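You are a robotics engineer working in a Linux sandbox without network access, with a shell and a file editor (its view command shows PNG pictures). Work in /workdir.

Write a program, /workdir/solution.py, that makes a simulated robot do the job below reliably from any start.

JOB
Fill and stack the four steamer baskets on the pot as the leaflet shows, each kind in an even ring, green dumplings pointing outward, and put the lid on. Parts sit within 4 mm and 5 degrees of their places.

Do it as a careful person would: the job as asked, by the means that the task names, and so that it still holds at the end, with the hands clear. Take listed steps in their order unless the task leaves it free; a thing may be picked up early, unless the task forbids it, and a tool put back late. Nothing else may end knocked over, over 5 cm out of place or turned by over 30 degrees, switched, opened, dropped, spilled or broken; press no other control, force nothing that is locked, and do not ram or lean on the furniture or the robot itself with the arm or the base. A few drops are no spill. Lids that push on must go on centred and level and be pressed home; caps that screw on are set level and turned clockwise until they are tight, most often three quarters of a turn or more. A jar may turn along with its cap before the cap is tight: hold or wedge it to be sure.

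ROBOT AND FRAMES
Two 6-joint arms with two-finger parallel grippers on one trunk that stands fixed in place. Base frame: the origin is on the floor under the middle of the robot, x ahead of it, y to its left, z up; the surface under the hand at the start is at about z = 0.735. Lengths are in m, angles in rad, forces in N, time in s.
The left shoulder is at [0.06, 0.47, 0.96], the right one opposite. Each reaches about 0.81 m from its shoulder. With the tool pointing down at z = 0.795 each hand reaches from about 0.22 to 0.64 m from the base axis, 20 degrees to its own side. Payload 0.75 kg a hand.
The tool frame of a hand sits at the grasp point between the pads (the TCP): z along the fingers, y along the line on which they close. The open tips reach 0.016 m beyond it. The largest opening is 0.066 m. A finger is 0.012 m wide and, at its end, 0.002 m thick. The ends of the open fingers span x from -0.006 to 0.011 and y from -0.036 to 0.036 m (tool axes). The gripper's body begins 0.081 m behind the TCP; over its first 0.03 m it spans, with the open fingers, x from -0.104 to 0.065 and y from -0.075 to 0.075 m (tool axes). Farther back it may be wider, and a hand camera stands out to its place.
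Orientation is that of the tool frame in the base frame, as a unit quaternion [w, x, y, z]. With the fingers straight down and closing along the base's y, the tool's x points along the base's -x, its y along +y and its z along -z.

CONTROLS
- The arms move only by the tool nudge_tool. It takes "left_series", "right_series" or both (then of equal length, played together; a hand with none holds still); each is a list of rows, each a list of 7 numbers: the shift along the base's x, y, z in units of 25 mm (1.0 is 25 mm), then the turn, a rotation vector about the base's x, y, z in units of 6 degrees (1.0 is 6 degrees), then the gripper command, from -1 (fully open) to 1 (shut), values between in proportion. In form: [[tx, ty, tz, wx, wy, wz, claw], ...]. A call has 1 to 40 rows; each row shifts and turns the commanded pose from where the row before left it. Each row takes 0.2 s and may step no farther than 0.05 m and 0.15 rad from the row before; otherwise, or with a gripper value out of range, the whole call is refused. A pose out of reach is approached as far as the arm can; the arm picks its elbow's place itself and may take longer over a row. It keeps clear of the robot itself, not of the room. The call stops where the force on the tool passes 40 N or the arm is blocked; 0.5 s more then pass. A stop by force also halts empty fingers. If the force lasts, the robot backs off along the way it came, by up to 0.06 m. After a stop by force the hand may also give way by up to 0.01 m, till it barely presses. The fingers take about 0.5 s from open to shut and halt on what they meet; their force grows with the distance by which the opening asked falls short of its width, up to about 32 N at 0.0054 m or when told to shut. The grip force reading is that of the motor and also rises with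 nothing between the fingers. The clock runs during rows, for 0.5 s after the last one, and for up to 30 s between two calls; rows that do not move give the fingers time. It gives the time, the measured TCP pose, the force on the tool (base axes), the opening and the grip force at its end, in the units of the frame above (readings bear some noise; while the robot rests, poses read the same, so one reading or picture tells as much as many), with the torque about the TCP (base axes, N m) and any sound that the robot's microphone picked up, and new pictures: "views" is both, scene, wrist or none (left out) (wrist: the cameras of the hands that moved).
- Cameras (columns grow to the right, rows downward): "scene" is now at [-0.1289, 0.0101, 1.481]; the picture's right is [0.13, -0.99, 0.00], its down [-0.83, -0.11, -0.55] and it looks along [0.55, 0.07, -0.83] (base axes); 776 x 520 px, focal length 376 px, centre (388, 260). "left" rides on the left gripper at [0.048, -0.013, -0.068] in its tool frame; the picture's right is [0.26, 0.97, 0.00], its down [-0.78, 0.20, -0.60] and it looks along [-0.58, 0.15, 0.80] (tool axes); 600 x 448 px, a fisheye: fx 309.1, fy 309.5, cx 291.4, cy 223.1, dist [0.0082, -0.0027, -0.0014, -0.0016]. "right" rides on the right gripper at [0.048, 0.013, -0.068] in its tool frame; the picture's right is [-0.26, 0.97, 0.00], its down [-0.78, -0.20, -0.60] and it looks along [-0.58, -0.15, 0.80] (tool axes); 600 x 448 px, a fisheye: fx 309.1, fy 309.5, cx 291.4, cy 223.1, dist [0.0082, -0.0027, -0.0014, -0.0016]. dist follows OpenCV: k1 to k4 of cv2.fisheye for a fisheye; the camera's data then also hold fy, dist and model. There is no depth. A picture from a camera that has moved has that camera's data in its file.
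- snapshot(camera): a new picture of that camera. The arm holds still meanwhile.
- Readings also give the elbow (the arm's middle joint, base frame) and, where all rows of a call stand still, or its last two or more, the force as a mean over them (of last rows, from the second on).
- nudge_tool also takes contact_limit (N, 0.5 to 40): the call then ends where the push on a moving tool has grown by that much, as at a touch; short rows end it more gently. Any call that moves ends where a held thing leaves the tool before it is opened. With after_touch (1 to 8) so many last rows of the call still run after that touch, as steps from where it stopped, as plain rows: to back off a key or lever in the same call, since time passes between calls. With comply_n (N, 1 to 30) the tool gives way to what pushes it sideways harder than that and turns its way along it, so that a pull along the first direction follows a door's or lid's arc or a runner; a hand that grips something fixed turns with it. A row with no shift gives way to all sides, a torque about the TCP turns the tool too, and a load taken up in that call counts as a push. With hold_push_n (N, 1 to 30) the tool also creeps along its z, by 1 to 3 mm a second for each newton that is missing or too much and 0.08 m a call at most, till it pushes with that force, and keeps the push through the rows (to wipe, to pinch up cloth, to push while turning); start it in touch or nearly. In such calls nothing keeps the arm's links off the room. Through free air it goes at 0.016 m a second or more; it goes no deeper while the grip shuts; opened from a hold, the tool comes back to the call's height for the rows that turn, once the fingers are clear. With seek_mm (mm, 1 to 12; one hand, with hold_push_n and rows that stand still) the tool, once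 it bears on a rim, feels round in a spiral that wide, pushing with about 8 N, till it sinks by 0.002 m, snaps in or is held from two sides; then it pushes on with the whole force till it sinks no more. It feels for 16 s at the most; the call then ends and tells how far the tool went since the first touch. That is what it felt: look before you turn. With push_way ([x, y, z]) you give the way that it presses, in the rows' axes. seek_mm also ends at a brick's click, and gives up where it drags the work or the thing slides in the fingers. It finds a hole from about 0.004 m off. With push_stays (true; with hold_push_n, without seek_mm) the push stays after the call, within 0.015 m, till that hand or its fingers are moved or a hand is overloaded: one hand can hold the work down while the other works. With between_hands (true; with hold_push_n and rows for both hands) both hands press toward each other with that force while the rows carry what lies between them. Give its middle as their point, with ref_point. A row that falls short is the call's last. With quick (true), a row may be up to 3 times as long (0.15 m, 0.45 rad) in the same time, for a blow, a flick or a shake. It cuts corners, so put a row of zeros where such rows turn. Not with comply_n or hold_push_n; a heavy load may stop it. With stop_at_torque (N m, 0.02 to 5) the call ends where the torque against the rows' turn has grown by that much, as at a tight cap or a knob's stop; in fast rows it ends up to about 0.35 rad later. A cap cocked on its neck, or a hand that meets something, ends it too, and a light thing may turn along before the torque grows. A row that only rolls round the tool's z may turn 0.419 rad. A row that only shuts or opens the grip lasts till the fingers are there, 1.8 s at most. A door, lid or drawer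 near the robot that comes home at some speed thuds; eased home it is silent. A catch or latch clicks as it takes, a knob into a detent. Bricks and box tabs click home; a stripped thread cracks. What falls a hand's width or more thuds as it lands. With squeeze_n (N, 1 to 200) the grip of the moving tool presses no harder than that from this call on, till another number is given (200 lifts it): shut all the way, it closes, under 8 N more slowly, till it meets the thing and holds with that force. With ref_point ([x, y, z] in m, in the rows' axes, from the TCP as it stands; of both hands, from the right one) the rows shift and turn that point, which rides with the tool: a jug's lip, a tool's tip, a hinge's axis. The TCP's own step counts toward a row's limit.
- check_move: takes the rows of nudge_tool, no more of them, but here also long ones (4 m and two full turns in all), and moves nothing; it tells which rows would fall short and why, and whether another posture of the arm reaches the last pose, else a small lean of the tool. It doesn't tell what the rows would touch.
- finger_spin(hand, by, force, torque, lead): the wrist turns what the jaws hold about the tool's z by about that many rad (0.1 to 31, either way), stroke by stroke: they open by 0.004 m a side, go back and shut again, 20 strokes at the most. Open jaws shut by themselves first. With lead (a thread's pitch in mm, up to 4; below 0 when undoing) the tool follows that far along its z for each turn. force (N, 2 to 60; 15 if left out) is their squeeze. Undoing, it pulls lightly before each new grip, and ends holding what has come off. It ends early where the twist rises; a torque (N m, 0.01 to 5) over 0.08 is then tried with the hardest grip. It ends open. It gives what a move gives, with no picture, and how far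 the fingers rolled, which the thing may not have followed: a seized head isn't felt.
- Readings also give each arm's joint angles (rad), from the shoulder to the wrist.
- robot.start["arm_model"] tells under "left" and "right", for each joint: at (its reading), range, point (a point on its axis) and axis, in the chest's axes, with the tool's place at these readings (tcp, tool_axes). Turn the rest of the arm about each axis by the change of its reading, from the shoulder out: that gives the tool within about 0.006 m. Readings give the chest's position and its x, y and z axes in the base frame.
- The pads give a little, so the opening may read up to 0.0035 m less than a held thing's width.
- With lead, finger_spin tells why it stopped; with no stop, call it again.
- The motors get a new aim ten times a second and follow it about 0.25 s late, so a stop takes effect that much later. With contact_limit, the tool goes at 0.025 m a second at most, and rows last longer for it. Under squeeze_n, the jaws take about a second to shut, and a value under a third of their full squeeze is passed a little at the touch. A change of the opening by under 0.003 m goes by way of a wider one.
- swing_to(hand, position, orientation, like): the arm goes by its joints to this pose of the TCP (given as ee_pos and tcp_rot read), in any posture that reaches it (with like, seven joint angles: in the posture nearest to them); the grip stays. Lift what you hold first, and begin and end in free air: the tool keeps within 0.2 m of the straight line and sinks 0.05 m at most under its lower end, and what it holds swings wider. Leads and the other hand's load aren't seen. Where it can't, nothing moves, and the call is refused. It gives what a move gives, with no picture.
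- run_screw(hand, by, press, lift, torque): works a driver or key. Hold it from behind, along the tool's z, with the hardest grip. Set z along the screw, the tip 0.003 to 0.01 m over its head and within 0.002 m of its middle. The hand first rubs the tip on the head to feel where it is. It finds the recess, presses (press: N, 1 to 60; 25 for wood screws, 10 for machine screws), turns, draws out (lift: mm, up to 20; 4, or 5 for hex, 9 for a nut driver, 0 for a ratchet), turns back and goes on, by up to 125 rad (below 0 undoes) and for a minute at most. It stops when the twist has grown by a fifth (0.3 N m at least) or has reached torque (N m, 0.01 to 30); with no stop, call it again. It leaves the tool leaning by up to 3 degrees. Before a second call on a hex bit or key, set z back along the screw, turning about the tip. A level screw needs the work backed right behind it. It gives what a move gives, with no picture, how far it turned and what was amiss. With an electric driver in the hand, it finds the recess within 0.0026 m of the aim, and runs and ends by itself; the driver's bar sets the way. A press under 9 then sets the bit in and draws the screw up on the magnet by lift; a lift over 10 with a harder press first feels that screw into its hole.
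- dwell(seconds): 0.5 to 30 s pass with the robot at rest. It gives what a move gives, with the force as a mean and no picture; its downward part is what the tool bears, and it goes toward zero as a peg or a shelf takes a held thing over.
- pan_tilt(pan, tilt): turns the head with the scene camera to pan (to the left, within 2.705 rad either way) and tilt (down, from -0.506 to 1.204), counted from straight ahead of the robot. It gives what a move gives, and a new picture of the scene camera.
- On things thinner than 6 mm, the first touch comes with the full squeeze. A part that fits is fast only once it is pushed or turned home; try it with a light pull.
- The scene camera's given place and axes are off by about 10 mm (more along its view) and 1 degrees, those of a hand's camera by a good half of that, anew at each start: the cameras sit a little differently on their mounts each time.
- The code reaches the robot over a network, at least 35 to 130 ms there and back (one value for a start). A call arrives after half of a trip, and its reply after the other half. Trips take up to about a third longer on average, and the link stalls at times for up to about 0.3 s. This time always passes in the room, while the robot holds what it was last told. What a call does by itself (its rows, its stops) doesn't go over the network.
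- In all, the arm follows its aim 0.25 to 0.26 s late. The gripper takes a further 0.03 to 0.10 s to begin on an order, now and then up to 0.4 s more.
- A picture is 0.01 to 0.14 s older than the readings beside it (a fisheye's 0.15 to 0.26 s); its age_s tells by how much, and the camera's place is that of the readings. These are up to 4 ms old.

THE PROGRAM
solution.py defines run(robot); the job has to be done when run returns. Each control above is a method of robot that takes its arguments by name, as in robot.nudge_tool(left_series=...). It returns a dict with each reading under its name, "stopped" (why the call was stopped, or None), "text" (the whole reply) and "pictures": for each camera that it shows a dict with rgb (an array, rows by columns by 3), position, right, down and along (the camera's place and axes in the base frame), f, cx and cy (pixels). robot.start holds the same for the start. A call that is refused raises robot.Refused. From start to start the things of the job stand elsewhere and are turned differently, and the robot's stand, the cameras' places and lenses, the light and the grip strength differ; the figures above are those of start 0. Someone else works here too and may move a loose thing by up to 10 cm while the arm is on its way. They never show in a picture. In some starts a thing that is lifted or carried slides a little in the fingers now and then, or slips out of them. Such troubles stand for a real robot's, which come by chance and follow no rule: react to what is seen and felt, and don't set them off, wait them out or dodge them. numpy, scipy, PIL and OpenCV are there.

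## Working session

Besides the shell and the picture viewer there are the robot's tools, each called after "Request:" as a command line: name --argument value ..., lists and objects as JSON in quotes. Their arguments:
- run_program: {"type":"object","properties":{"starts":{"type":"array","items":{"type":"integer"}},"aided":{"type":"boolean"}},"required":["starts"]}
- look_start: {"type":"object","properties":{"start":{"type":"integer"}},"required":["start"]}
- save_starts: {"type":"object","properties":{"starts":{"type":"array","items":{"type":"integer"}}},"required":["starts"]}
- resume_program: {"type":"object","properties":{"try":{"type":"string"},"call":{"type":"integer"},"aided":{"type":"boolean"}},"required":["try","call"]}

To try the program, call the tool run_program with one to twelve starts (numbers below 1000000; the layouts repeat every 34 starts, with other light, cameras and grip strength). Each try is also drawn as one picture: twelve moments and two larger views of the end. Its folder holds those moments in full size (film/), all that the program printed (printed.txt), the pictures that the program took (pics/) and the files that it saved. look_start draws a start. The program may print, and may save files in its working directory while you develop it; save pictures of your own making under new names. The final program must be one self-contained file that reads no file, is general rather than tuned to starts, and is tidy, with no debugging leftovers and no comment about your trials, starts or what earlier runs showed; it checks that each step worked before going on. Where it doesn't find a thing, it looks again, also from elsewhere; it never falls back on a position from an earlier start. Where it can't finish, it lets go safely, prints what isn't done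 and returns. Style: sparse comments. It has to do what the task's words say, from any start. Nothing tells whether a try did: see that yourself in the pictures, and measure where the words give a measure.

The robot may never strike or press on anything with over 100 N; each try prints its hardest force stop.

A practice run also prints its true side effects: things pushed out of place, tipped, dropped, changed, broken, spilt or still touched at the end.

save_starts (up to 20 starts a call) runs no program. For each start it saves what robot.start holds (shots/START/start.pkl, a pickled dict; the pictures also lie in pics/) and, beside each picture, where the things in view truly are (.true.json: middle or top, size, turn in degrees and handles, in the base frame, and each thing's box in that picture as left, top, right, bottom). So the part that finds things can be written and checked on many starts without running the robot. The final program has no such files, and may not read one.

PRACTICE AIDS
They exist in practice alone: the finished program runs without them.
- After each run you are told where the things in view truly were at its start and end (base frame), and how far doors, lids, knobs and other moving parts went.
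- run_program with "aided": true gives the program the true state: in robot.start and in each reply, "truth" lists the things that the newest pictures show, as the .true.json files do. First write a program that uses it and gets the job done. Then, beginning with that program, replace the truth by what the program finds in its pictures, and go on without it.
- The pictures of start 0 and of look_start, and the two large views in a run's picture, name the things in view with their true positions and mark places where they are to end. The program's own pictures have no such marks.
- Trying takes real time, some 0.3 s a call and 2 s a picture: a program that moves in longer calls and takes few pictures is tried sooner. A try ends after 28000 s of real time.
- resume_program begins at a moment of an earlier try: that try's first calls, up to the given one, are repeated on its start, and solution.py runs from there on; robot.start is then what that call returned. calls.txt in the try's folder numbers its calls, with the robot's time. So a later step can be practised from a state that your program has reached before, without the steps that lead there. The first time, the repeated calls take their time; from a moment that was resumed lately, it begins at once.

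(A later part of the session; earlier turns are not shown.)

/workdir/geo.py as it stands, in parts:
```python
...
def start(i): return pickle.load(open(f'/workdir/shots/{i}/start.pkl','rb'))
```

View /workdir/tmp/a.png

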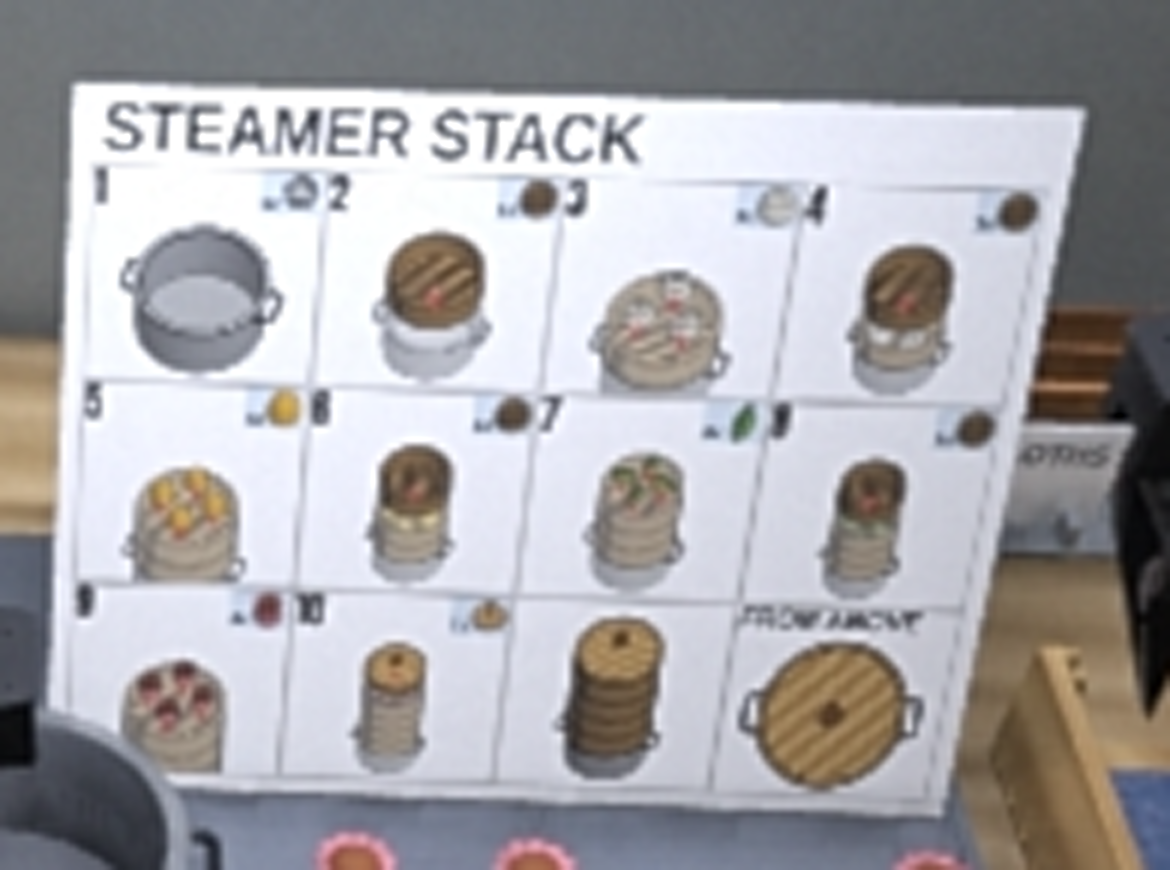

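```bash
cd /workdir; cat > base0.py <<'EOF'
import numpy as np, cv2, pickle, time, os
from scipy.spatial.transform import Rotation as Rot
np.set_printoptions(precision=4, suppress=True, linewidth=200)
def qmat(q): return Rot.from_quat([q[1],q[2],q[3],q[0]]).as_matrix()
def rv(v): return Rot.from_rotvec(v).as_matrix()
def logm(R): return Rot.from_matrix(R).as_rotvec()
DOWN=np.diag([-1.,1,-1])
def orient(heading,tilt,roll=0):
    return rv([0,0,heading])@rv([0,-tilt,0])@rv([0,0,roll])@DOWN
class A:
    def __init__(s,robot,side):
        s.r=robot; s.side=side; s.last=robot.start
        s.p=np.array(robot.start[side+'_ee_pos']); s.R=qmat(robot.start[side+'_tcp_rot']); s.g=-1
    def go(s,p=None,R=None,g=None,step=0.03,astep=0.12,hold=0,**kw):
        p=s.p if p is None else np.array(p,float); R=s.R if R is None else R
        if g is not None: s.g=g
        d=p-s.p; w=logm(R@s.R.T)
        n=max(1,int(np.ceil(max(np.linalg.norm(d)/step,np.linalg.norm(w)/astep))))
        rows=[list(d/n/0.025)+list(w/n/np.radians(6))+[s.g]]*n+[[0]*6+[s.g]]*hold
        for i in range(0,len(rows),40):
            k=dict(kw)
            if i+40<len(rows): k.pop('views',None)
            o=s.r.nudge_tool(**{s.side+'_series':[[float(x) for x in r] for r in rows[i:i+40]]},**k)
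        s.p=p; s.R=R; s.last=o
        mp=np.array(o[s.side+'_ee_pos']); mR=qmat(o[s.side+'_tcp_rot'])
        print(s.side,'t',o['t'],'cmd',p,'err',(mp-p)*1000,np.degrees(logm(mR@R.T)).round(1),'F',o[s.side+'_force'],'q',o[s.side+'_joint angles'],'w',o[s.side+'_gripper_width'],o['stopped'])
        return o
EOF
cat base0.py > solution.py; cat >> solution.py <<'EOF'
def run(robot):
    print(os.getcwd(), os.listdir('.'))
    L=A(robot,'left'); Rr=A(robot,'right'); log=[]
    o=L.go([0.3,0.3,1.06],hold=2); print(o['text']); print(o.keys())
    n=np.array([np.cos(np.radians(30)),0,-0.5]); up=np.array([0.5,0,np.cos(np.radians(30))])
    for (y,s,dist,hd) in [(-0.26,0.22,0.16,0.3),(-0.36,0.22,0.14,0.2),(-0.26,0.135,0.13,0.3),(-0.16,0.2,0.17,0.55),(-0.08,0.135,0.16,0.6),(-0.07,0.07,0.16,0.6),(-0.16,0.135,0.14,0.5),(-0.3,0.07,0.16,0.3)]:
        pt=np.array([0.65,y,0.747])+up*s
        R=orient(hd,np.radians(22))
        al=R@np.array([-0.58,-0.15,0.80])
        p=pt-al*(dist-0.084)+[0,0,0.008]
        o=Rr.go(p,R,hold=2,views='wrist'); log.append(o)
    Rr.go([0.4,-0.3,0.95],DOWN)
    o=robot.snapshot(camera='scene'); print(o['text'],o.keys()); log.append(o)
    pickle.dump(log,open('log.pkl','wb'))
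EOF
```

```text
(no output)
```

Request:
run_program --starts '[0]' --aided true

```text
start 0: the program ran to its end; ended at 20 s after 11 calls; force stops 0; side effects: none; picture: runs/004_start0/film.png
truly, at the start (base frame, m): steamer pot middle [0.542, 0.025, 0.784], turned -90.0 degrees; bamboo steamer basket middle [0.378, 0.387, 0.774], turned -90.0 degrees; frozen white bun middle [0.31, -0.122, 0.763], turned -3.0 degrees; frozen white bun middle [0.34, -0.215, 0.763], turned -9.0 degrees; frozen white bun middle [0.318, -0.324, 0.763], turned -83.0 degrees; bamboo steamer basket middle [0.378, 0.207, 0.774], turned -53.0 degrees; frozen yellow corn cone middle [0.395, -0.153, 0.764], turned -81.0 degrees; frozen yellow corn cone middle [0.42, -0.215, 0.764], turned -2.0 degrees; frozen yellow corn cone middle [0.42, -0.295, 0.764], turned -9.0 degrees; frozen yellow corn cone middle [0.42, -0.375, 0.764], turned -3.0 degrees; bamboo steamer basket middle [0.604, 0.42, 0.774], turned -166.0 degrees; frozen green dumpling middle [0.5, -0.135, 0.761], turned 8.0 degrees; frozen green dumpling middle [0.489, -0.206, 0.761], turned -126.0 degrees; frozen green dumpling middle [0.309, -0.383, 0.761], turned -13.0 degrees; frozen green dumpling middle [0.488, -0.368, 0.761], turned 101.0 degrees; bamboo steamer basket middle [0.556, 0.207, 0.774], turned 21.0 degrees
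truly, at the end (base frame, m): steamer pot middle [0.551, -0.004, 0.784], turned -89.0 degrees; bamboo steamer basket middle [0.378, 0.387, 0.774], turned -90.0 degrees; frozen white bun middle [0.31, -0.122, 0.763], turned -3.0 degrees; frozen white bun middle [0.34, -0.215, 0.763], turned -9.0 degrees; frozen white bun middle [0.318, -0.324, 0.763], turned -83.0 degrees; bamboo steamer basket middle [0.378, 0.207, 0.774], turned -53.0 degrees; frozen yellow corn cone middle [0.395, -0.153, 0.764], turned -81.0 degrees; frozen yellow corn cone middle [0.42, -0.215, 0.764], turned -2.0 degrees; frozen yellow corn cone middle [0.42, -0.295, 0.764], turned -9.0 degrees; frozen yellow corn cone middle [0.42, -0.375, 0.764], turned -3.0 degrees; bamboo steamer basket middle [0.604, 0.42, 0.774], turned -166.0 degrees; frozen green dumpling middle [0.5, -0.135, 0.761], turned 8.0 degrees; frozen green dumpling middle [0.489, -0.206, 0.761], turned -126.0 degrees; frozen green dumpling middle [0.309, -0.383, 0.761], turned -13.0 degrees; frozen green dumpling middle [0.488, -0.368, 0.761], turned 101.0 degrees; bamboo steamer basket middle [0.556, 0.207, 0.774], turned 21.0 degrees
torque: [-0.07, 0.1, 0.0]
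right_gripper_width: 0.066
right_grip_force: 0.1
right_joint angles: [0.689, 0.045, 0.0, 1.518, -0.002, 1.593, 0.686]
right_elbow: [0.1159, -0.4241, 1.2568]
left joints allow a turn about the tool's z of: [3.665, -2.443]
chest position: [0.0002, -0.0, 0.9599]
chest axes: [[1.0, 0.0, 0.0], [0.0, 1.0, 0.0], [0.0, 0.0, 1.0]]
head pan, tilt: [0.131, 0.988]
dict_keys(['stopped', 'text', 't', 'left_ee_pos', 'left_tcp_rot', 'left_force', 'left_mean force', 'left_wrist_torque', 'left_gripper_width', 'left_grip_force', 'left_joint angles', 'left_elbow', 'right_ee_pos', 'right_tcp_rot', 'right_force', 'right_mean force', 'right_wrist_torque', 'right_gripper_width', 'right_grip_force', 'right_joint angles', 'right_elbow', "left joints allow a turn about the tool's z of", 'chest position', 'chest axes', 'head pan, tilt', 'truth', 'pictures'])
right t 5.6 cmd [ 0.6958 -0.2679  0.9854] err [-38.9274   2.8179   3.0143] [-0.1  2.8 -1.9] F [-4.6, -1.5, -0.2] q [0.333, 0.976, 0.0, 0.262, -0.01, 1.569, 0.066] w 0.066 None
right t 7.4 cmd [ 0.7124 -0.3611  0.9749] err [-37.4687   1.5845 -12.8962] [ 0.   4.4 -1.8] F [10.9, 2.0, -0.4] q [0.173, 0.869, 0.0, 0.553, 0.012, 1.412, 0.007] w 0.066 None
right t 9.3 cmd [ 0.6787 -0.2648  0.896 ] err [-40.1587   3.0924  -5.9393] [-0.2  3.6 -1.5] F [8.7, 3.6, 0.7] q [0.349, 0.792, 0.0, 0.941, -0.01, 1.086, 0.08] w 0.066 None
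right t 10.7 cmd [ 0.6819 -0.1866  0.9733] err [-38.8578 -15.1532 -15.21  ] [-0.6  2.8 -5.1] F [-4.4, -1.4, 0.1] q [0.422, 1.035, 0.0, 0.251, 0.026, 1.522, -0.033] w 0.066 None
right t 12.5 cmd [ 0.6585 -0.1065  0.9118] err [-40.4335 -14.8714 -15.0735] [-0.6  2.6 -4.6] F [-7.6, -5.3, 0.7] q [0.559, 1.096, 0.0, 0.337, 0.002, 1.368, 0.038] w 0.066 None
right t 14.1 cmd [ 0.626  -0.0965  0.8555] err [-41.0335 -20.6714 -29.3819] [-1.4  3.6 -5. ] F [10.9, 7.5, -1.0] q [0.595, 0.948, 0.0, 0.86, -0.016, 1.016, 0.091] w 0.0658 None
right t 15.8 cmd [ 0.6723 -0.1751  0.9013] err [-41.8166 -18.9879 -33.484 ] [-1.4  3.9 -5. ] F [0.1, -0.5, -3.8] q [0.452, 0.922, 0.0, 0.768, -0.005, 1.141, 0.042] w 0.066 None
right t 17.8 cmd [ 0.6208 -0.3079  0.8555] err [-43.2274 -17.5821 -23.2819] [-0.3  3.7 -4.5] F [5.7, 1.7, -2.1] q [0.274, 0.592, 0.0, 1.517, -0.01, 0.71, 0.061] w 0.066 None
right t 20.2 cmd [ 0.4  -0.3   0.95] err [-36.6 -15.3 -11.8] [-1.7  2.1 -4.6] F [4.9, 3.1, -1.4] q [0.476, 0.051, 0.0, 1.929, -0.009, 1.21, 0.559] w 0.066 None
taken dict_keys(['stopped', 'text', 'taken', 'truth', 'pictures'])
```

```bash
cd /workdir; ls -R runs/004_start0 | head -80; cat runs/004_start0/calls.txt | cut -c1-400; head -50 runs/004_start0/printed.txt; ls
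```

```text
runs/004_start0:
calls.txt
film
film.png
log.pkl
pics
printed.txt
solution.py

runs/004_start0/film:
00_0s.png
01_0s.png
02_6s.png
03_6s.png
04_11s.png
05_11s.png
06_16s.png
07_16s.png
08_20s.png
09_20s.png
10_20s.png
11_20s.png

runs/004_start0/pics:
000_left.json
000_left.png
000_right.json
000_right.png
000_scene.json
000_scene.png
002_right.json
002_right.png
004_right.json
004_right.png
005_right.json
005_right.png
006_right.json
006_right.png
008_right.json
008_right.png
009_right.json
009_right.png
010_right.json
010_right.png
012_right.json
012_right.png
014_scene.json
014_scene.png
1 2.8 s nudge_tool
2 5.6 s nudge_tool
3 7.4 s nudge_tool
4 9.3 s nudge_tool
5 10.7 s nudge_tool
6 12.5 s nudge_tool
7 14.1 s nudge_tool
8 15.8 s nudge_tool
9 17.8 s nudge_tool
10 20.2 s nudge_tool
11 20.3 s snapshot
/workdir/runs/004_start0 ['.link', 'solution.py', 'printed.txt', 'pics']
left t 2.8 cmd [0.3  0.3  1.06] err [ 0.7 -0.5  4.1] [-0.2  0.5  0. ] F [4.0, -2.7, 2.9] q [0.618, -0.201, 0.0, 1.778, -0.002, 1.583, 0.614] w 0.066 None
t: 2.8
left_ee_pos: [0.3007, 0.2995, 1.0641]
left_tcp_rot: [-0.007, 0.002, 1.0, 0.006]
left_force: [4.0, -2.7, 2.9]
left_mean force: [4.16, -2.64, 2.59]
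left_wrist_torque: [0.05, 0.15, -0.02]
left_gripper_width: 0.066
left_grip_force: 0.1
left_joint angles: [0.618, -0.201, 0.0, 1.778, -0.002, 1.583, 0.614]
left_elbow: [0.0591, 0.471, 1.2657]
right_ee_pos: [0.3456, -0.2348, 1.0598]
right_tcp_rot: [-0.005, -0.001, 1.0, -0.005]
right_force: [2.1, 0.5, 1.6]
right_mean force: [1.65, 1.5, 1.18]
right_wrist_torque: [-0.07, 0.1, 0.0]
right_gripper_width: 0.066
right_grip_force: 0.1
right_joint angles: [0.689, 0.045, 0.0, 1.518, -0.002, 1.593, 0.686]
right_elbow: [0.1159, -0.4241, 1.2568]
left joints allow a turn about the tool's z of: [3.665, -2.443]
chest position: [0.0002, -0.0, 0.9599]
chest axes: [[1.0, 0.0, 0.0], [0.0, 1.0, 0.0], [0.0, 0.0, 1.0]]
head pan, tilt: [0.131, 0.988]
dict_keys(['stopped', 'text', 't', 'left_ee_pos', 'left_tcp_rot', 'left_force', 'left_mean force', 'left_wrist_torque', 'left_gripper_width', 'left_grip_force', 'left_joint angles', 'left_elbow', 'right_ee_pos', 'right_tcp_rot', 'right_force', 'right_mean force', 'right_wrist_torque', 'right_gripper_width', 'right_grip_force', 'right_joint angles', 'right_elbow', "left joints allow a turn about the tool's z of", 'chest position', 'chest axes', 'head pan, tilt', 'truth', 'pictures'])
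right t 5.6 cmd [ 0.6958 -0.2679  0.9854] err [-38.9274   2.8179   3.0143] [-0.1  2.8 -1.9] F [-4.6, -1.5, -0.2] q [0.333, 0.976, 0.0, 0.262, -0.01, 1.569, 0.066] w 0.066 None
right t 7.4 cmd [ 0.7124 -0.3611  0.9749] err [-37.4687   1.5845 -12.8962] [ 0.   4.4 -1.8] F [10.9, 2.0, -0.4] q [0.173, 0.869, 0.0, 0.553, 0.012, 1.412, 0.007] w 0.066 None
right t 9.3 cmd [ 0.6787 -0.2648  0.896 ] err [-40.1587   3.0924  -5.9393] [-0.2  3.6 -1.5] F [8.7, 3.6, 0.7] q [0.349, 0.792, 0.0, 0.941, -0.01, 1.086, 0.08] w 0.066 None
right t 10.7 cmd [ 0.6819 -0.1866  0.9733] err [-38.8578 -15.1532 -15.21  ] [-0.6  2.8 -5.1] F [-4.4, -1.4, 0.1] q [0.422, 1.035, 0.0, 0.251, 0.026, 1.522, -0.033] w 0.066 None
right t 12.5 cmd [ 0.6585 -0.1065  0.9118] err [-40.4335 -14.8714 -15.0735] [-0.6  2.6 -4.6] F [-7.6, -5.3, 0.7] q [0.559, 1.096, 0.0, 0.337, 0.002, 1.368, 0.038] w 0.066 None
right t 14.1 cmd [ 0.626  -0.0965  0.8555] err [-41.0335 -20.6714 -29.3819] [-1.4  3.6 -5. ] F [10.9, 7.5, -1.0] q [0.595, 0.948, 0.0, 0.86, -0.016, 1.016, 0.091] w 0.0658 None
right t 15.8 cmd [ 0.6723 -0.1751  0.9013] err [-41.8166 -18.9879 -33.484 ] [-1.4  3.9 -5. ] F [0.1, -0.5, -3.8] q [0.452, 0.922, 0.0, 0.768, -0.005, 1.141, 0.042] w 0.066 None
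right t 17.8 cmd [ 0.6208 -0.3079  0.8555] err [-43.2274 -17.5821 -23.2819] [-0.3  3.7 -4.5] F [5.7, 1.7, -2.1] q [0.274, 0.592, 0.0, 1.517, -0.01, 0.71, 0.061] w 0.066 None
right t 20.2 cmd [ 0.4  -0.3   0.95] err [-36.6 -15.3 -11.8] [-1.7  2.1 -4.6] F [4.9, 3.1, -1.4] q [0.476, 0.051, 0.0, 1.929, -0.009, 1.21, 0.559] w 0.066 None
taken dict_keys(['stopped', 'text', 'taken', 'truth', 'pictures'])
base0.py
geo.py
pics
runs
shots
solution.py
start0
tmp
```

View /workdir/runs/004_start0/film.png

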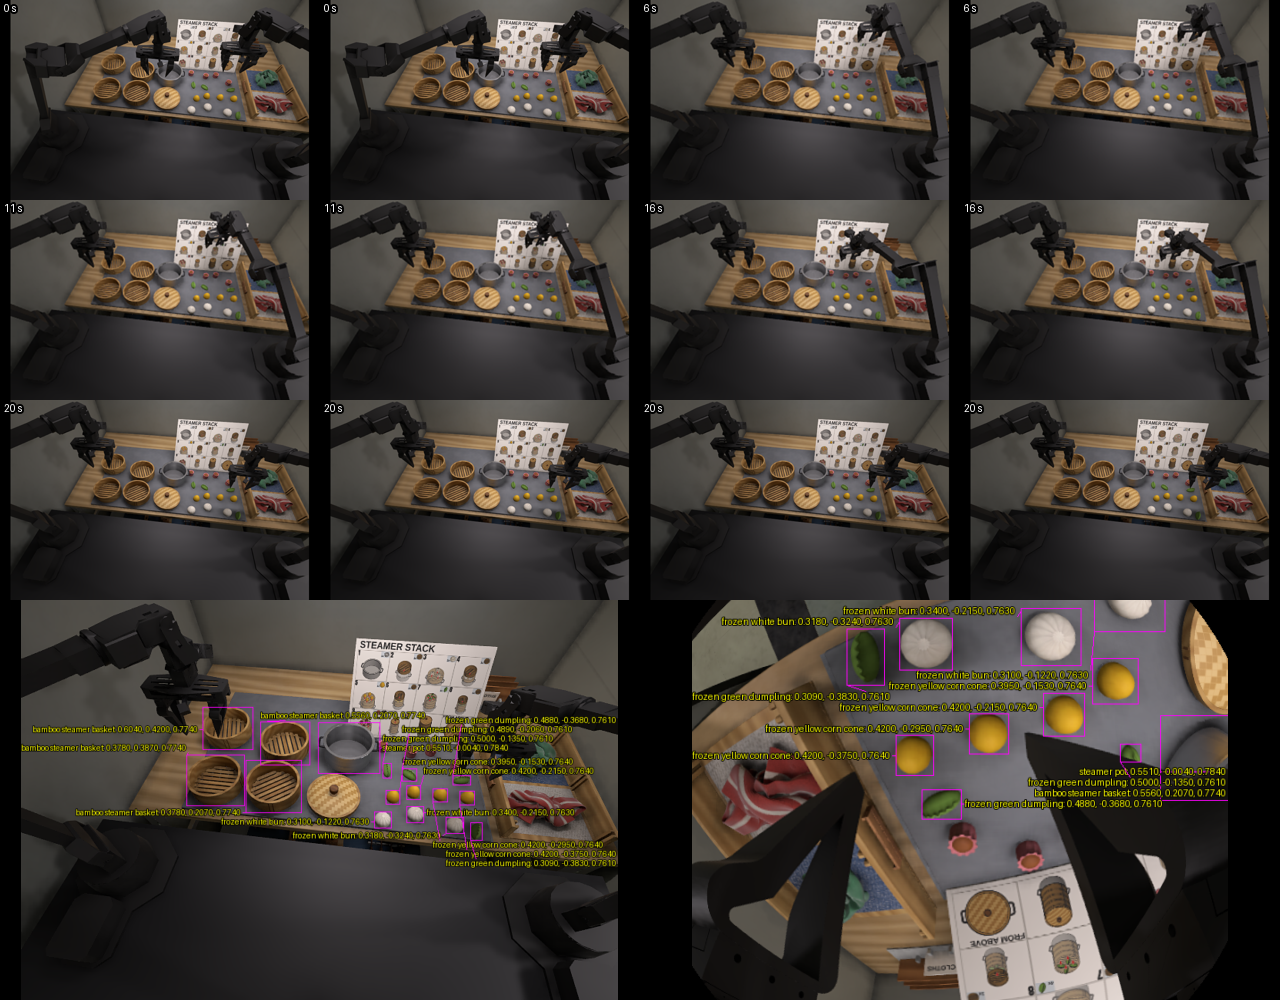

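```bash
cd /workdir; python3 -c "
import cv2,numpy as np
t=[cv2.imread(f'runs/004_start0/pics/{n}_right.png')[::-1,::-1] for n in ('002','005','006','008','009','010')]
cv2.imwrite('tmp/a.png',np.vstack([np.hstack(t[:3]),np.hstack(t[3:])]))
"
```

```text
(no output)
```

View /workdir/tmp/a.png

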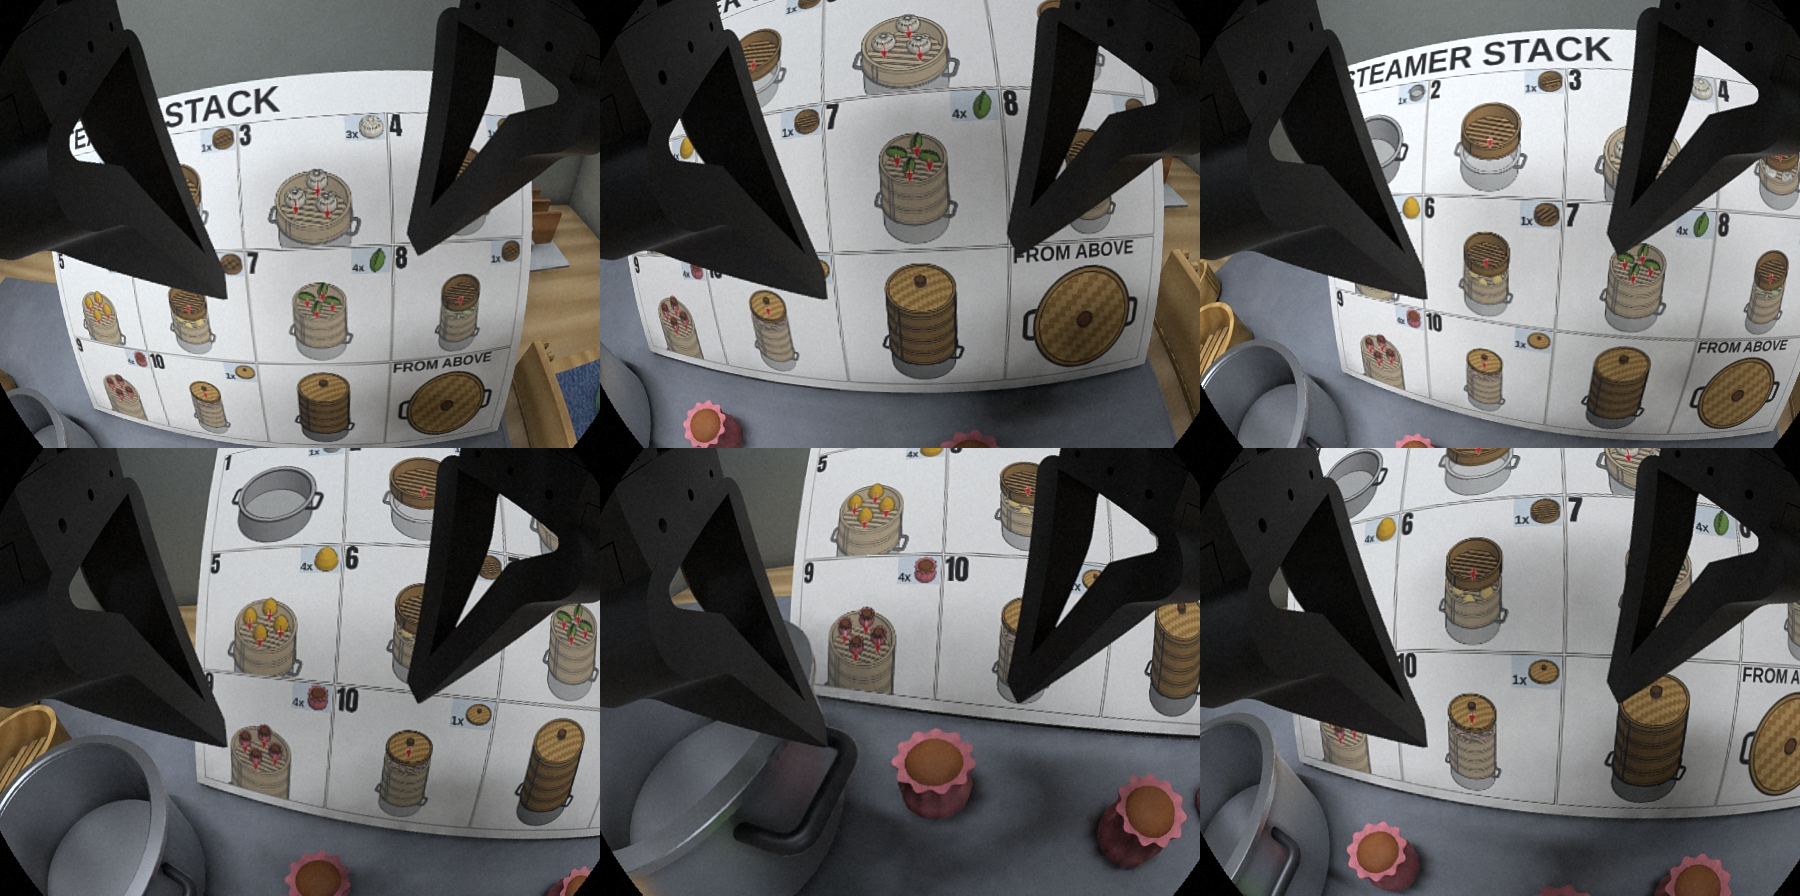

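```bash
cd /workdir; cat > base0.py <<'EOF'
import numpy as np, cv2, pickle, time, os
from scipy.spatial.transform import Rotation as Rot
np.set_printoptions(precision=4, suppress=True, linewidth=200)
def qmat(q): return Rot.from_quat([q[1],q[2],q[3],q[0]]).as_matrix()
def rv(v): return Rot.from_rotvec(v).as_matrix()
def logm(R): return Rot.from_matrix(R).as_rotvec()
DOWN=np.diag([-1.,1,-1])
rad=np.radians
def orient(heading,tilt=0,roll=0):
    return rv([0,0,heading])@rv([0,-tilt,0])@rv([0,0,roll])@DOWN
LOG=[]
class A:
    def __init__(s,robot,side):
        s.r=robot; s.side=side; s.last=robot.start; s.g=-1
        s.sh=np.array([0.06,0.47 if side=='left' else -0.47,0.96]); s.read(robot.start)
    def read(s,o):
        s.p=np.array(o[s.side+'_ee_pos']); s.R=qmat(o[s.side+'_tcp_rot']); s.w=o[s.side+'_gripper_width']
    def reach(s,p,R): return np.linalg.norm(p-0.2*R[:,2]-s.sh)
    def rel(s,d,w=(0,0,0),g=None,step=0.03,astep=0.12,hold=0,tag='',**kw):
        d=np.array(d,float); w=np.array(w,float)
        if g is not None: s.g=g
        n=max(1,int(np.ceil(max(np.linalg.norm(d)/step,np.linalg.norm(w)/astep))))
        rows=[list(d/n/0.025)+list(w/n/np.radians(6))+[s.g]]*n+[[0]*6+[s.g]]*hold
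        p0=s.p;R0=s.R
        for i in range(0,len(rows),40):
            k=dict(kw)
            if i+40<len(rows): k.pop('views',None)
            o=s.r.nudge_tool(**{s.side+'_series':[[float(x) for x in r] for r in rows[i:i+40]]},**k)
            if o['stopped']: break
        s.read(o); o['tag']=tag; o['side']=s.side; o['d']=d; o['wv']=w; LOG.append(o)
        print(len(LOG)-1,tag,s.side[0],'t',o['t'],'d',(d*1000).round(1),'got',((s.p-p0)*1000).round(1),'p',s.p,'rerr',np.degrees(logm(s.R@R0.T@rv(w).T)).round(1),'F',o[s.side+'_force'],'w',s.w,o[s.side+'_grip_force'],o['stopped'] or '', o.get('sound',''))
        return o
    def go(s,p=None,R=None,**kw):
        p=s.p if p is None else np.array(p,float); R=s.R if R is None else R
        if s.reach(p,R)>0.598: print('OUT OF REACH',s.reach(p,R))
        return s.rel(p-s.p,logm(R@s.R.T),**kw)
def save(): pickle.dump(LOG,open('log.pkl','wb'))
EOF
cat base0.py > solution.py; cat >> solution.py <<'EOF'
def run(robot):
    t0=time.time()
    L=A(robot,'left'); Rr=A(robot,'right')
    L.go([0.3,0.3,1.06],hold=1)
    Rr.go([0.42,-0.25,0.86],DOWN,hold=2,views='wrist')
    for ax in range(3):
        e=np.eye(3)[ax]
        for k in range(8): Rr.rel(e*0.001)
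        for k in range(12): Rr.rel(-e*0.001)
        Rr.rel(e*0.02); Rr.rel([0,0,0],hold=4); Rr.rel(-e*0.02); Rr.rel([0,0,0],hold=4)
    for k in range(5): Rr.rel([0,0,0],[0,0,rad(0.5)])
    for k in range(8): Rr.rel([0,0,0],[0,0,-rad(0.5)])
    print('real',time.time()-t0)
    for g in (-1,-0.5,0,0.5,0.8,1): Rr.rel([0,0,0],g=g,hold=3,views='wrist',tag='grip')
    Rr.rel([0,0,0],g=-1,hold=2)
    print('real',time.time()-t0)
    for p,h,t in [((0.42,-0.25,0.82),0,0),((0.5,-0.2,0.81),0.5,0),((0.5,-0.2,0.81),-0.6,0),((0.5,-0.2,0.81),1.6,0),((0.5,-0.2,0.82),0.5,-0.3),((0.5,-0.2,0.82),0.5,0.3),((0.34,-0.215,0.81),0.5,0),((0.34,-0.215,0.81),2.0,0),((0.34,-0.215,0.9),2.0,0),((0.34,-0.215,0.9),0,0),((0.55,-0.29,0.81),0.3,0),((0.55,-0.29,0.81),0.3,0.3)]:
        Rr.go(p,orient(h,t),hold=2,views='wrist',tag='view')
    Rr.go([0.4,-0.3,0.95],DOWN)
    for p,h,t in [((0.378,0.387,0.9),0,0),((0.378,0.387,0.85),0,0),((0.378,0.207,0.85),-0.7,0),((0.378,0.207,0.85),-0.7,0.4),((0.378,0.207,0.85),1.2,0),((0.37,0.025,0.85),-0.7,0),((0.37,0.025,0.85),-0.7,0.4),((0.47,0.08,0.9),-0.7,0),((0.5,0.06,0.88),-0.7,0.3),((0.54,0.21,0.86),-0.5,0)]:
        L.go(p,orient(h,t),hold=2,views='wrist',tag='view')
    print('real',time.time()-t0)
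    save()
EOF
```

```text
(no output)
```

Request:
run_program --starts '[0]' --aided true

```text
start 0: the program ran to its end; ended at 142 s after 117 calls; force stops 0; side effects: none; picture: runs/005_start0/film.png
truly, at the start (base frame, m): steamer pot middle [0.542, 0.025, 0.784], turned -90.0 degrees; bamboo steamer basket middle [0.378, 0.387, 0.774], turned -90.0 degrees; frozen white bun middle [0.31, -0.122, 0.763], turned -3.0 degrees; frozen white bun middle [0.34, -0.215, 0.763], turned -9.0 degrees; frozen white bun middle [0.318, -0.324, 0.763], turned -83.0 degrees; bamboo steamer basket middle [0.378, 0.207, 0.774], turned -53.0 degrees; frozen yellow corn cone middle [0.395, -0.153, 0.764], turned -81.0 degrees; frozen yellow corn cone middle [0.42, -0.215, 0.764], turned -2.0 degrees; frozen yellow corn cone middle [0.42, -0.295, 0.764], turned -9.0 degrees; frozen yellow corn cone middle [0.42, -0.375, 0.764], turned -3.0 degrees; bamboo steamer basket middle [0.604, 0.42, 0.774], turned -166.0 degrees; frozen green dumpling middle [0.5, -0.135, 0.761], turned 8.0 degrees; frozen green dumpling middle [0.489, -0.206, 0.761], turned -126.0 degrees; frozen green dumpling middle [0.309, -0.383, 0.761], turned -13.0 degrees; frozen green dumpling middle [0.488, -0.368, 0.761], turned 101.0 degrees; bamboo steamer basket middle [0.556, 0.207, 0.774], turned 21.0 degrees
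truly, at the end (base frame, m): steamer pot middle [0.542, 0.025, 0.784], turned -90.0 degrees; bamboo steamer basket middle [0.378, 0.387, 0.774], turned -90.0 degrees; frozen white bun middle [0.31, -0.122, 0.763], turned -3.0 degrees; frozen white bun middle [0.34, -0.215, 0.763], turned -9.0 degrees; frozen white bun middle [0.318, -0.324, 0.763], turned -83.0 degrees; bamboo steamer basket middle [0.378, 0.207, 0.774], turned -53.0 degrees; frozen yellow corn cone middle [0.395, -0.153, 0.764], turned -81.0 degrees; frozen yellow corn cone middle [0.42, -0.215, 0.764], turned -2.0 degrees; frozen yellow corn cone middle [0.42, -0.295, 0.764], turned -9.0 degrees; frozen yellow corn cone middle [0.42, -0.375, 0.764], turned -3.0 degrees; bamboo steamer basket middle [0.604, 0.42, 0.774], turned -166.0 degrees; frozen green dumpling middle [0.5, -0.135, 0.761], turned 8.0 degrees; frozen green dumpling middle [0.489, -0.206, 0.761], turned -126.0 degrees; frozen green dumpling middle [0.309, -0.383, 0.761], turned -13.0 degrees; frozen green dumpling middle [0.488, -0.368, 0.761], turned 101.0 degrees; bamboo steamer basket middle [0.556, 0.207, 0.774], turned 21.0 degrees
  
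100 view r t 102.2 d [-158.5  -13.2    0.2] got [-154.8  -14.3    6.6] p [ 0.3437 -0.2161  0.8164] rerr [ 0.3 -1.   0.3] F [3.8, 3.8, -4.0] w 0.066 0.0  
101 view r t 105.8 d [-3.7  1.1 -6.4] got [-5.6  1.8 -0.3] p [ 0.3381 -0.2143  0.8161] rerr [ 0.3  1.6 -0.5] F [-3.0, -1.9, 0.9] w 0.066 0.0  
102 view r t 107.3 d [ 1.9 -0.7 83.9] got [ 1.2 -1.4 74. ] p [ 0.3393 -0.2157  0.8901] rerr [-0.8  1.2  0.3] F [0.9, 1.1, -4.5] w 0.066 0.0  
103 view r t 111.7 d [0.7 0.7 9.9] got [ 0.5  0.2 14.4] p [ 0.3398 -0.2155  0.9045] rerr [-3.3  0.7  0.1] F [-1.0, -1.8, -2.3] w 0.066 0.0  
104 view r t 114.4 d [210.2 -74.5 -94.5] got [208.3 -72.4 -92.2] p [ 0.5481 -0.2879  0.8123] rerr [ 0.9  0.3 -0.1] F [-7.7, -2.1, 1.6] w 0.066 0.1  
105 view r t 116.0 d [ 1.9 -2.1 -2.3] got [  1.5  -3.8 -13.4] p [ 0.5496 -0.2917  0.7989] rerr [ 0.1  1.2 -0.3] F [7.1, 2.2, -2.8] w 0.066 0.1  
106  r t 118.2 d [-149.6   -8.3  151.1] got [-141.6   -5.4  159.1] p [ 0.408  -0.2971  0.958 ] rerr [-0.8 -1.3  0.3] F [6.3, 3.1, -0.4] w 0.066 0.0  
107 view l t 120.5 d [  77.6   87.7 -163.8] got [  75.6   89.4 -158.8] p [0.376  0.3887 0.905 ] rerr [-0.7 -0.7 -0. ] F [0.0, -0.3, 2.8] w 0.066 0.0  
108 view l t 121.8 d [  2.   -1.7 -55. ] got [  1.5  -1.6 -55.8] p [0.3775 0.3871 0.8492] rerr [-0.2 -0.2 -0. ] F [1.6, 0.1, 3.2] w 0.066 0.0  
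109 view l t 124.2 d [   0.5 -180.1    0.8] got [  -1.9 -177.3   -3.4] p [0.3756 0.2098 0.8458] rerr [0.5 0.4 0.1] F [-3.8, 3.4, 0.7] w 0.066 0.0  
110 view l t 126.0 d [ 2.4 -2.8  4.2] got [ 3.5 -4.  -1.3] p [0.3791 0.2058 0.8445] rerr [ 0.4  1.  -0.4] F [4.5, -3.3, -2.4] w 0.066 0.1  
111 view l t 130.3 d [-1.1  1.2  5.5] got [-1.9  3.   9.4] p [0.3772 0.2088 0.8539] rerr [ 2.5 -0.1 -0.5] F [-4.0, 3.2, 0.1] w 0.066 0.0  
112 view l t 134.4 d [  -7.2 -183.8   -3.9] got [  -5.3 -183.    -5.9] p [0.3719 0.0258 0.848 ] rerr [0.9 1.4 0.8] F [-2.6, 4.3, -0.1] w 0.066 0.0  
113 view l t 136.2 d [-1.9 -0.8  2. ] got [-2.  -1.2 -8.3] p [0.3699 0.0246 0.8397] rerr [ 0.9  0.6 -0.6] F [4.7, -7.2, -2.4] w 0.066 0.0  
114 view l t 138.2 d [100.1  55.4  60.3] got [101.4  54.8  70.3] p [0.4713 0.0794 0.91  ] rerr [-0.6 -0.6  0.4] F [-8.3, 7.8, -1.4] w 0.066 0.0  
115 view l t 139.7 d [ 28.7 -19.4 -30. ] got [ 25.2 -20.1 -45. ] p [0.4965 0.0593 0.865 ] rerr [ 0.8  1.1 -0.2] F [8.5, -8.6, -1.5] w 0.066 0.0  
116 view l t 141.9 d [ 43.5 150.7  -5. ] got [ 44.  151.5   6.8] p [0.5405 0.2108 0.8718] rerr [-0.8 -1.1  0.3] F [-4.4, 2.4, -1.4] w 0.066 0.0  
real 222.40530443191528
```

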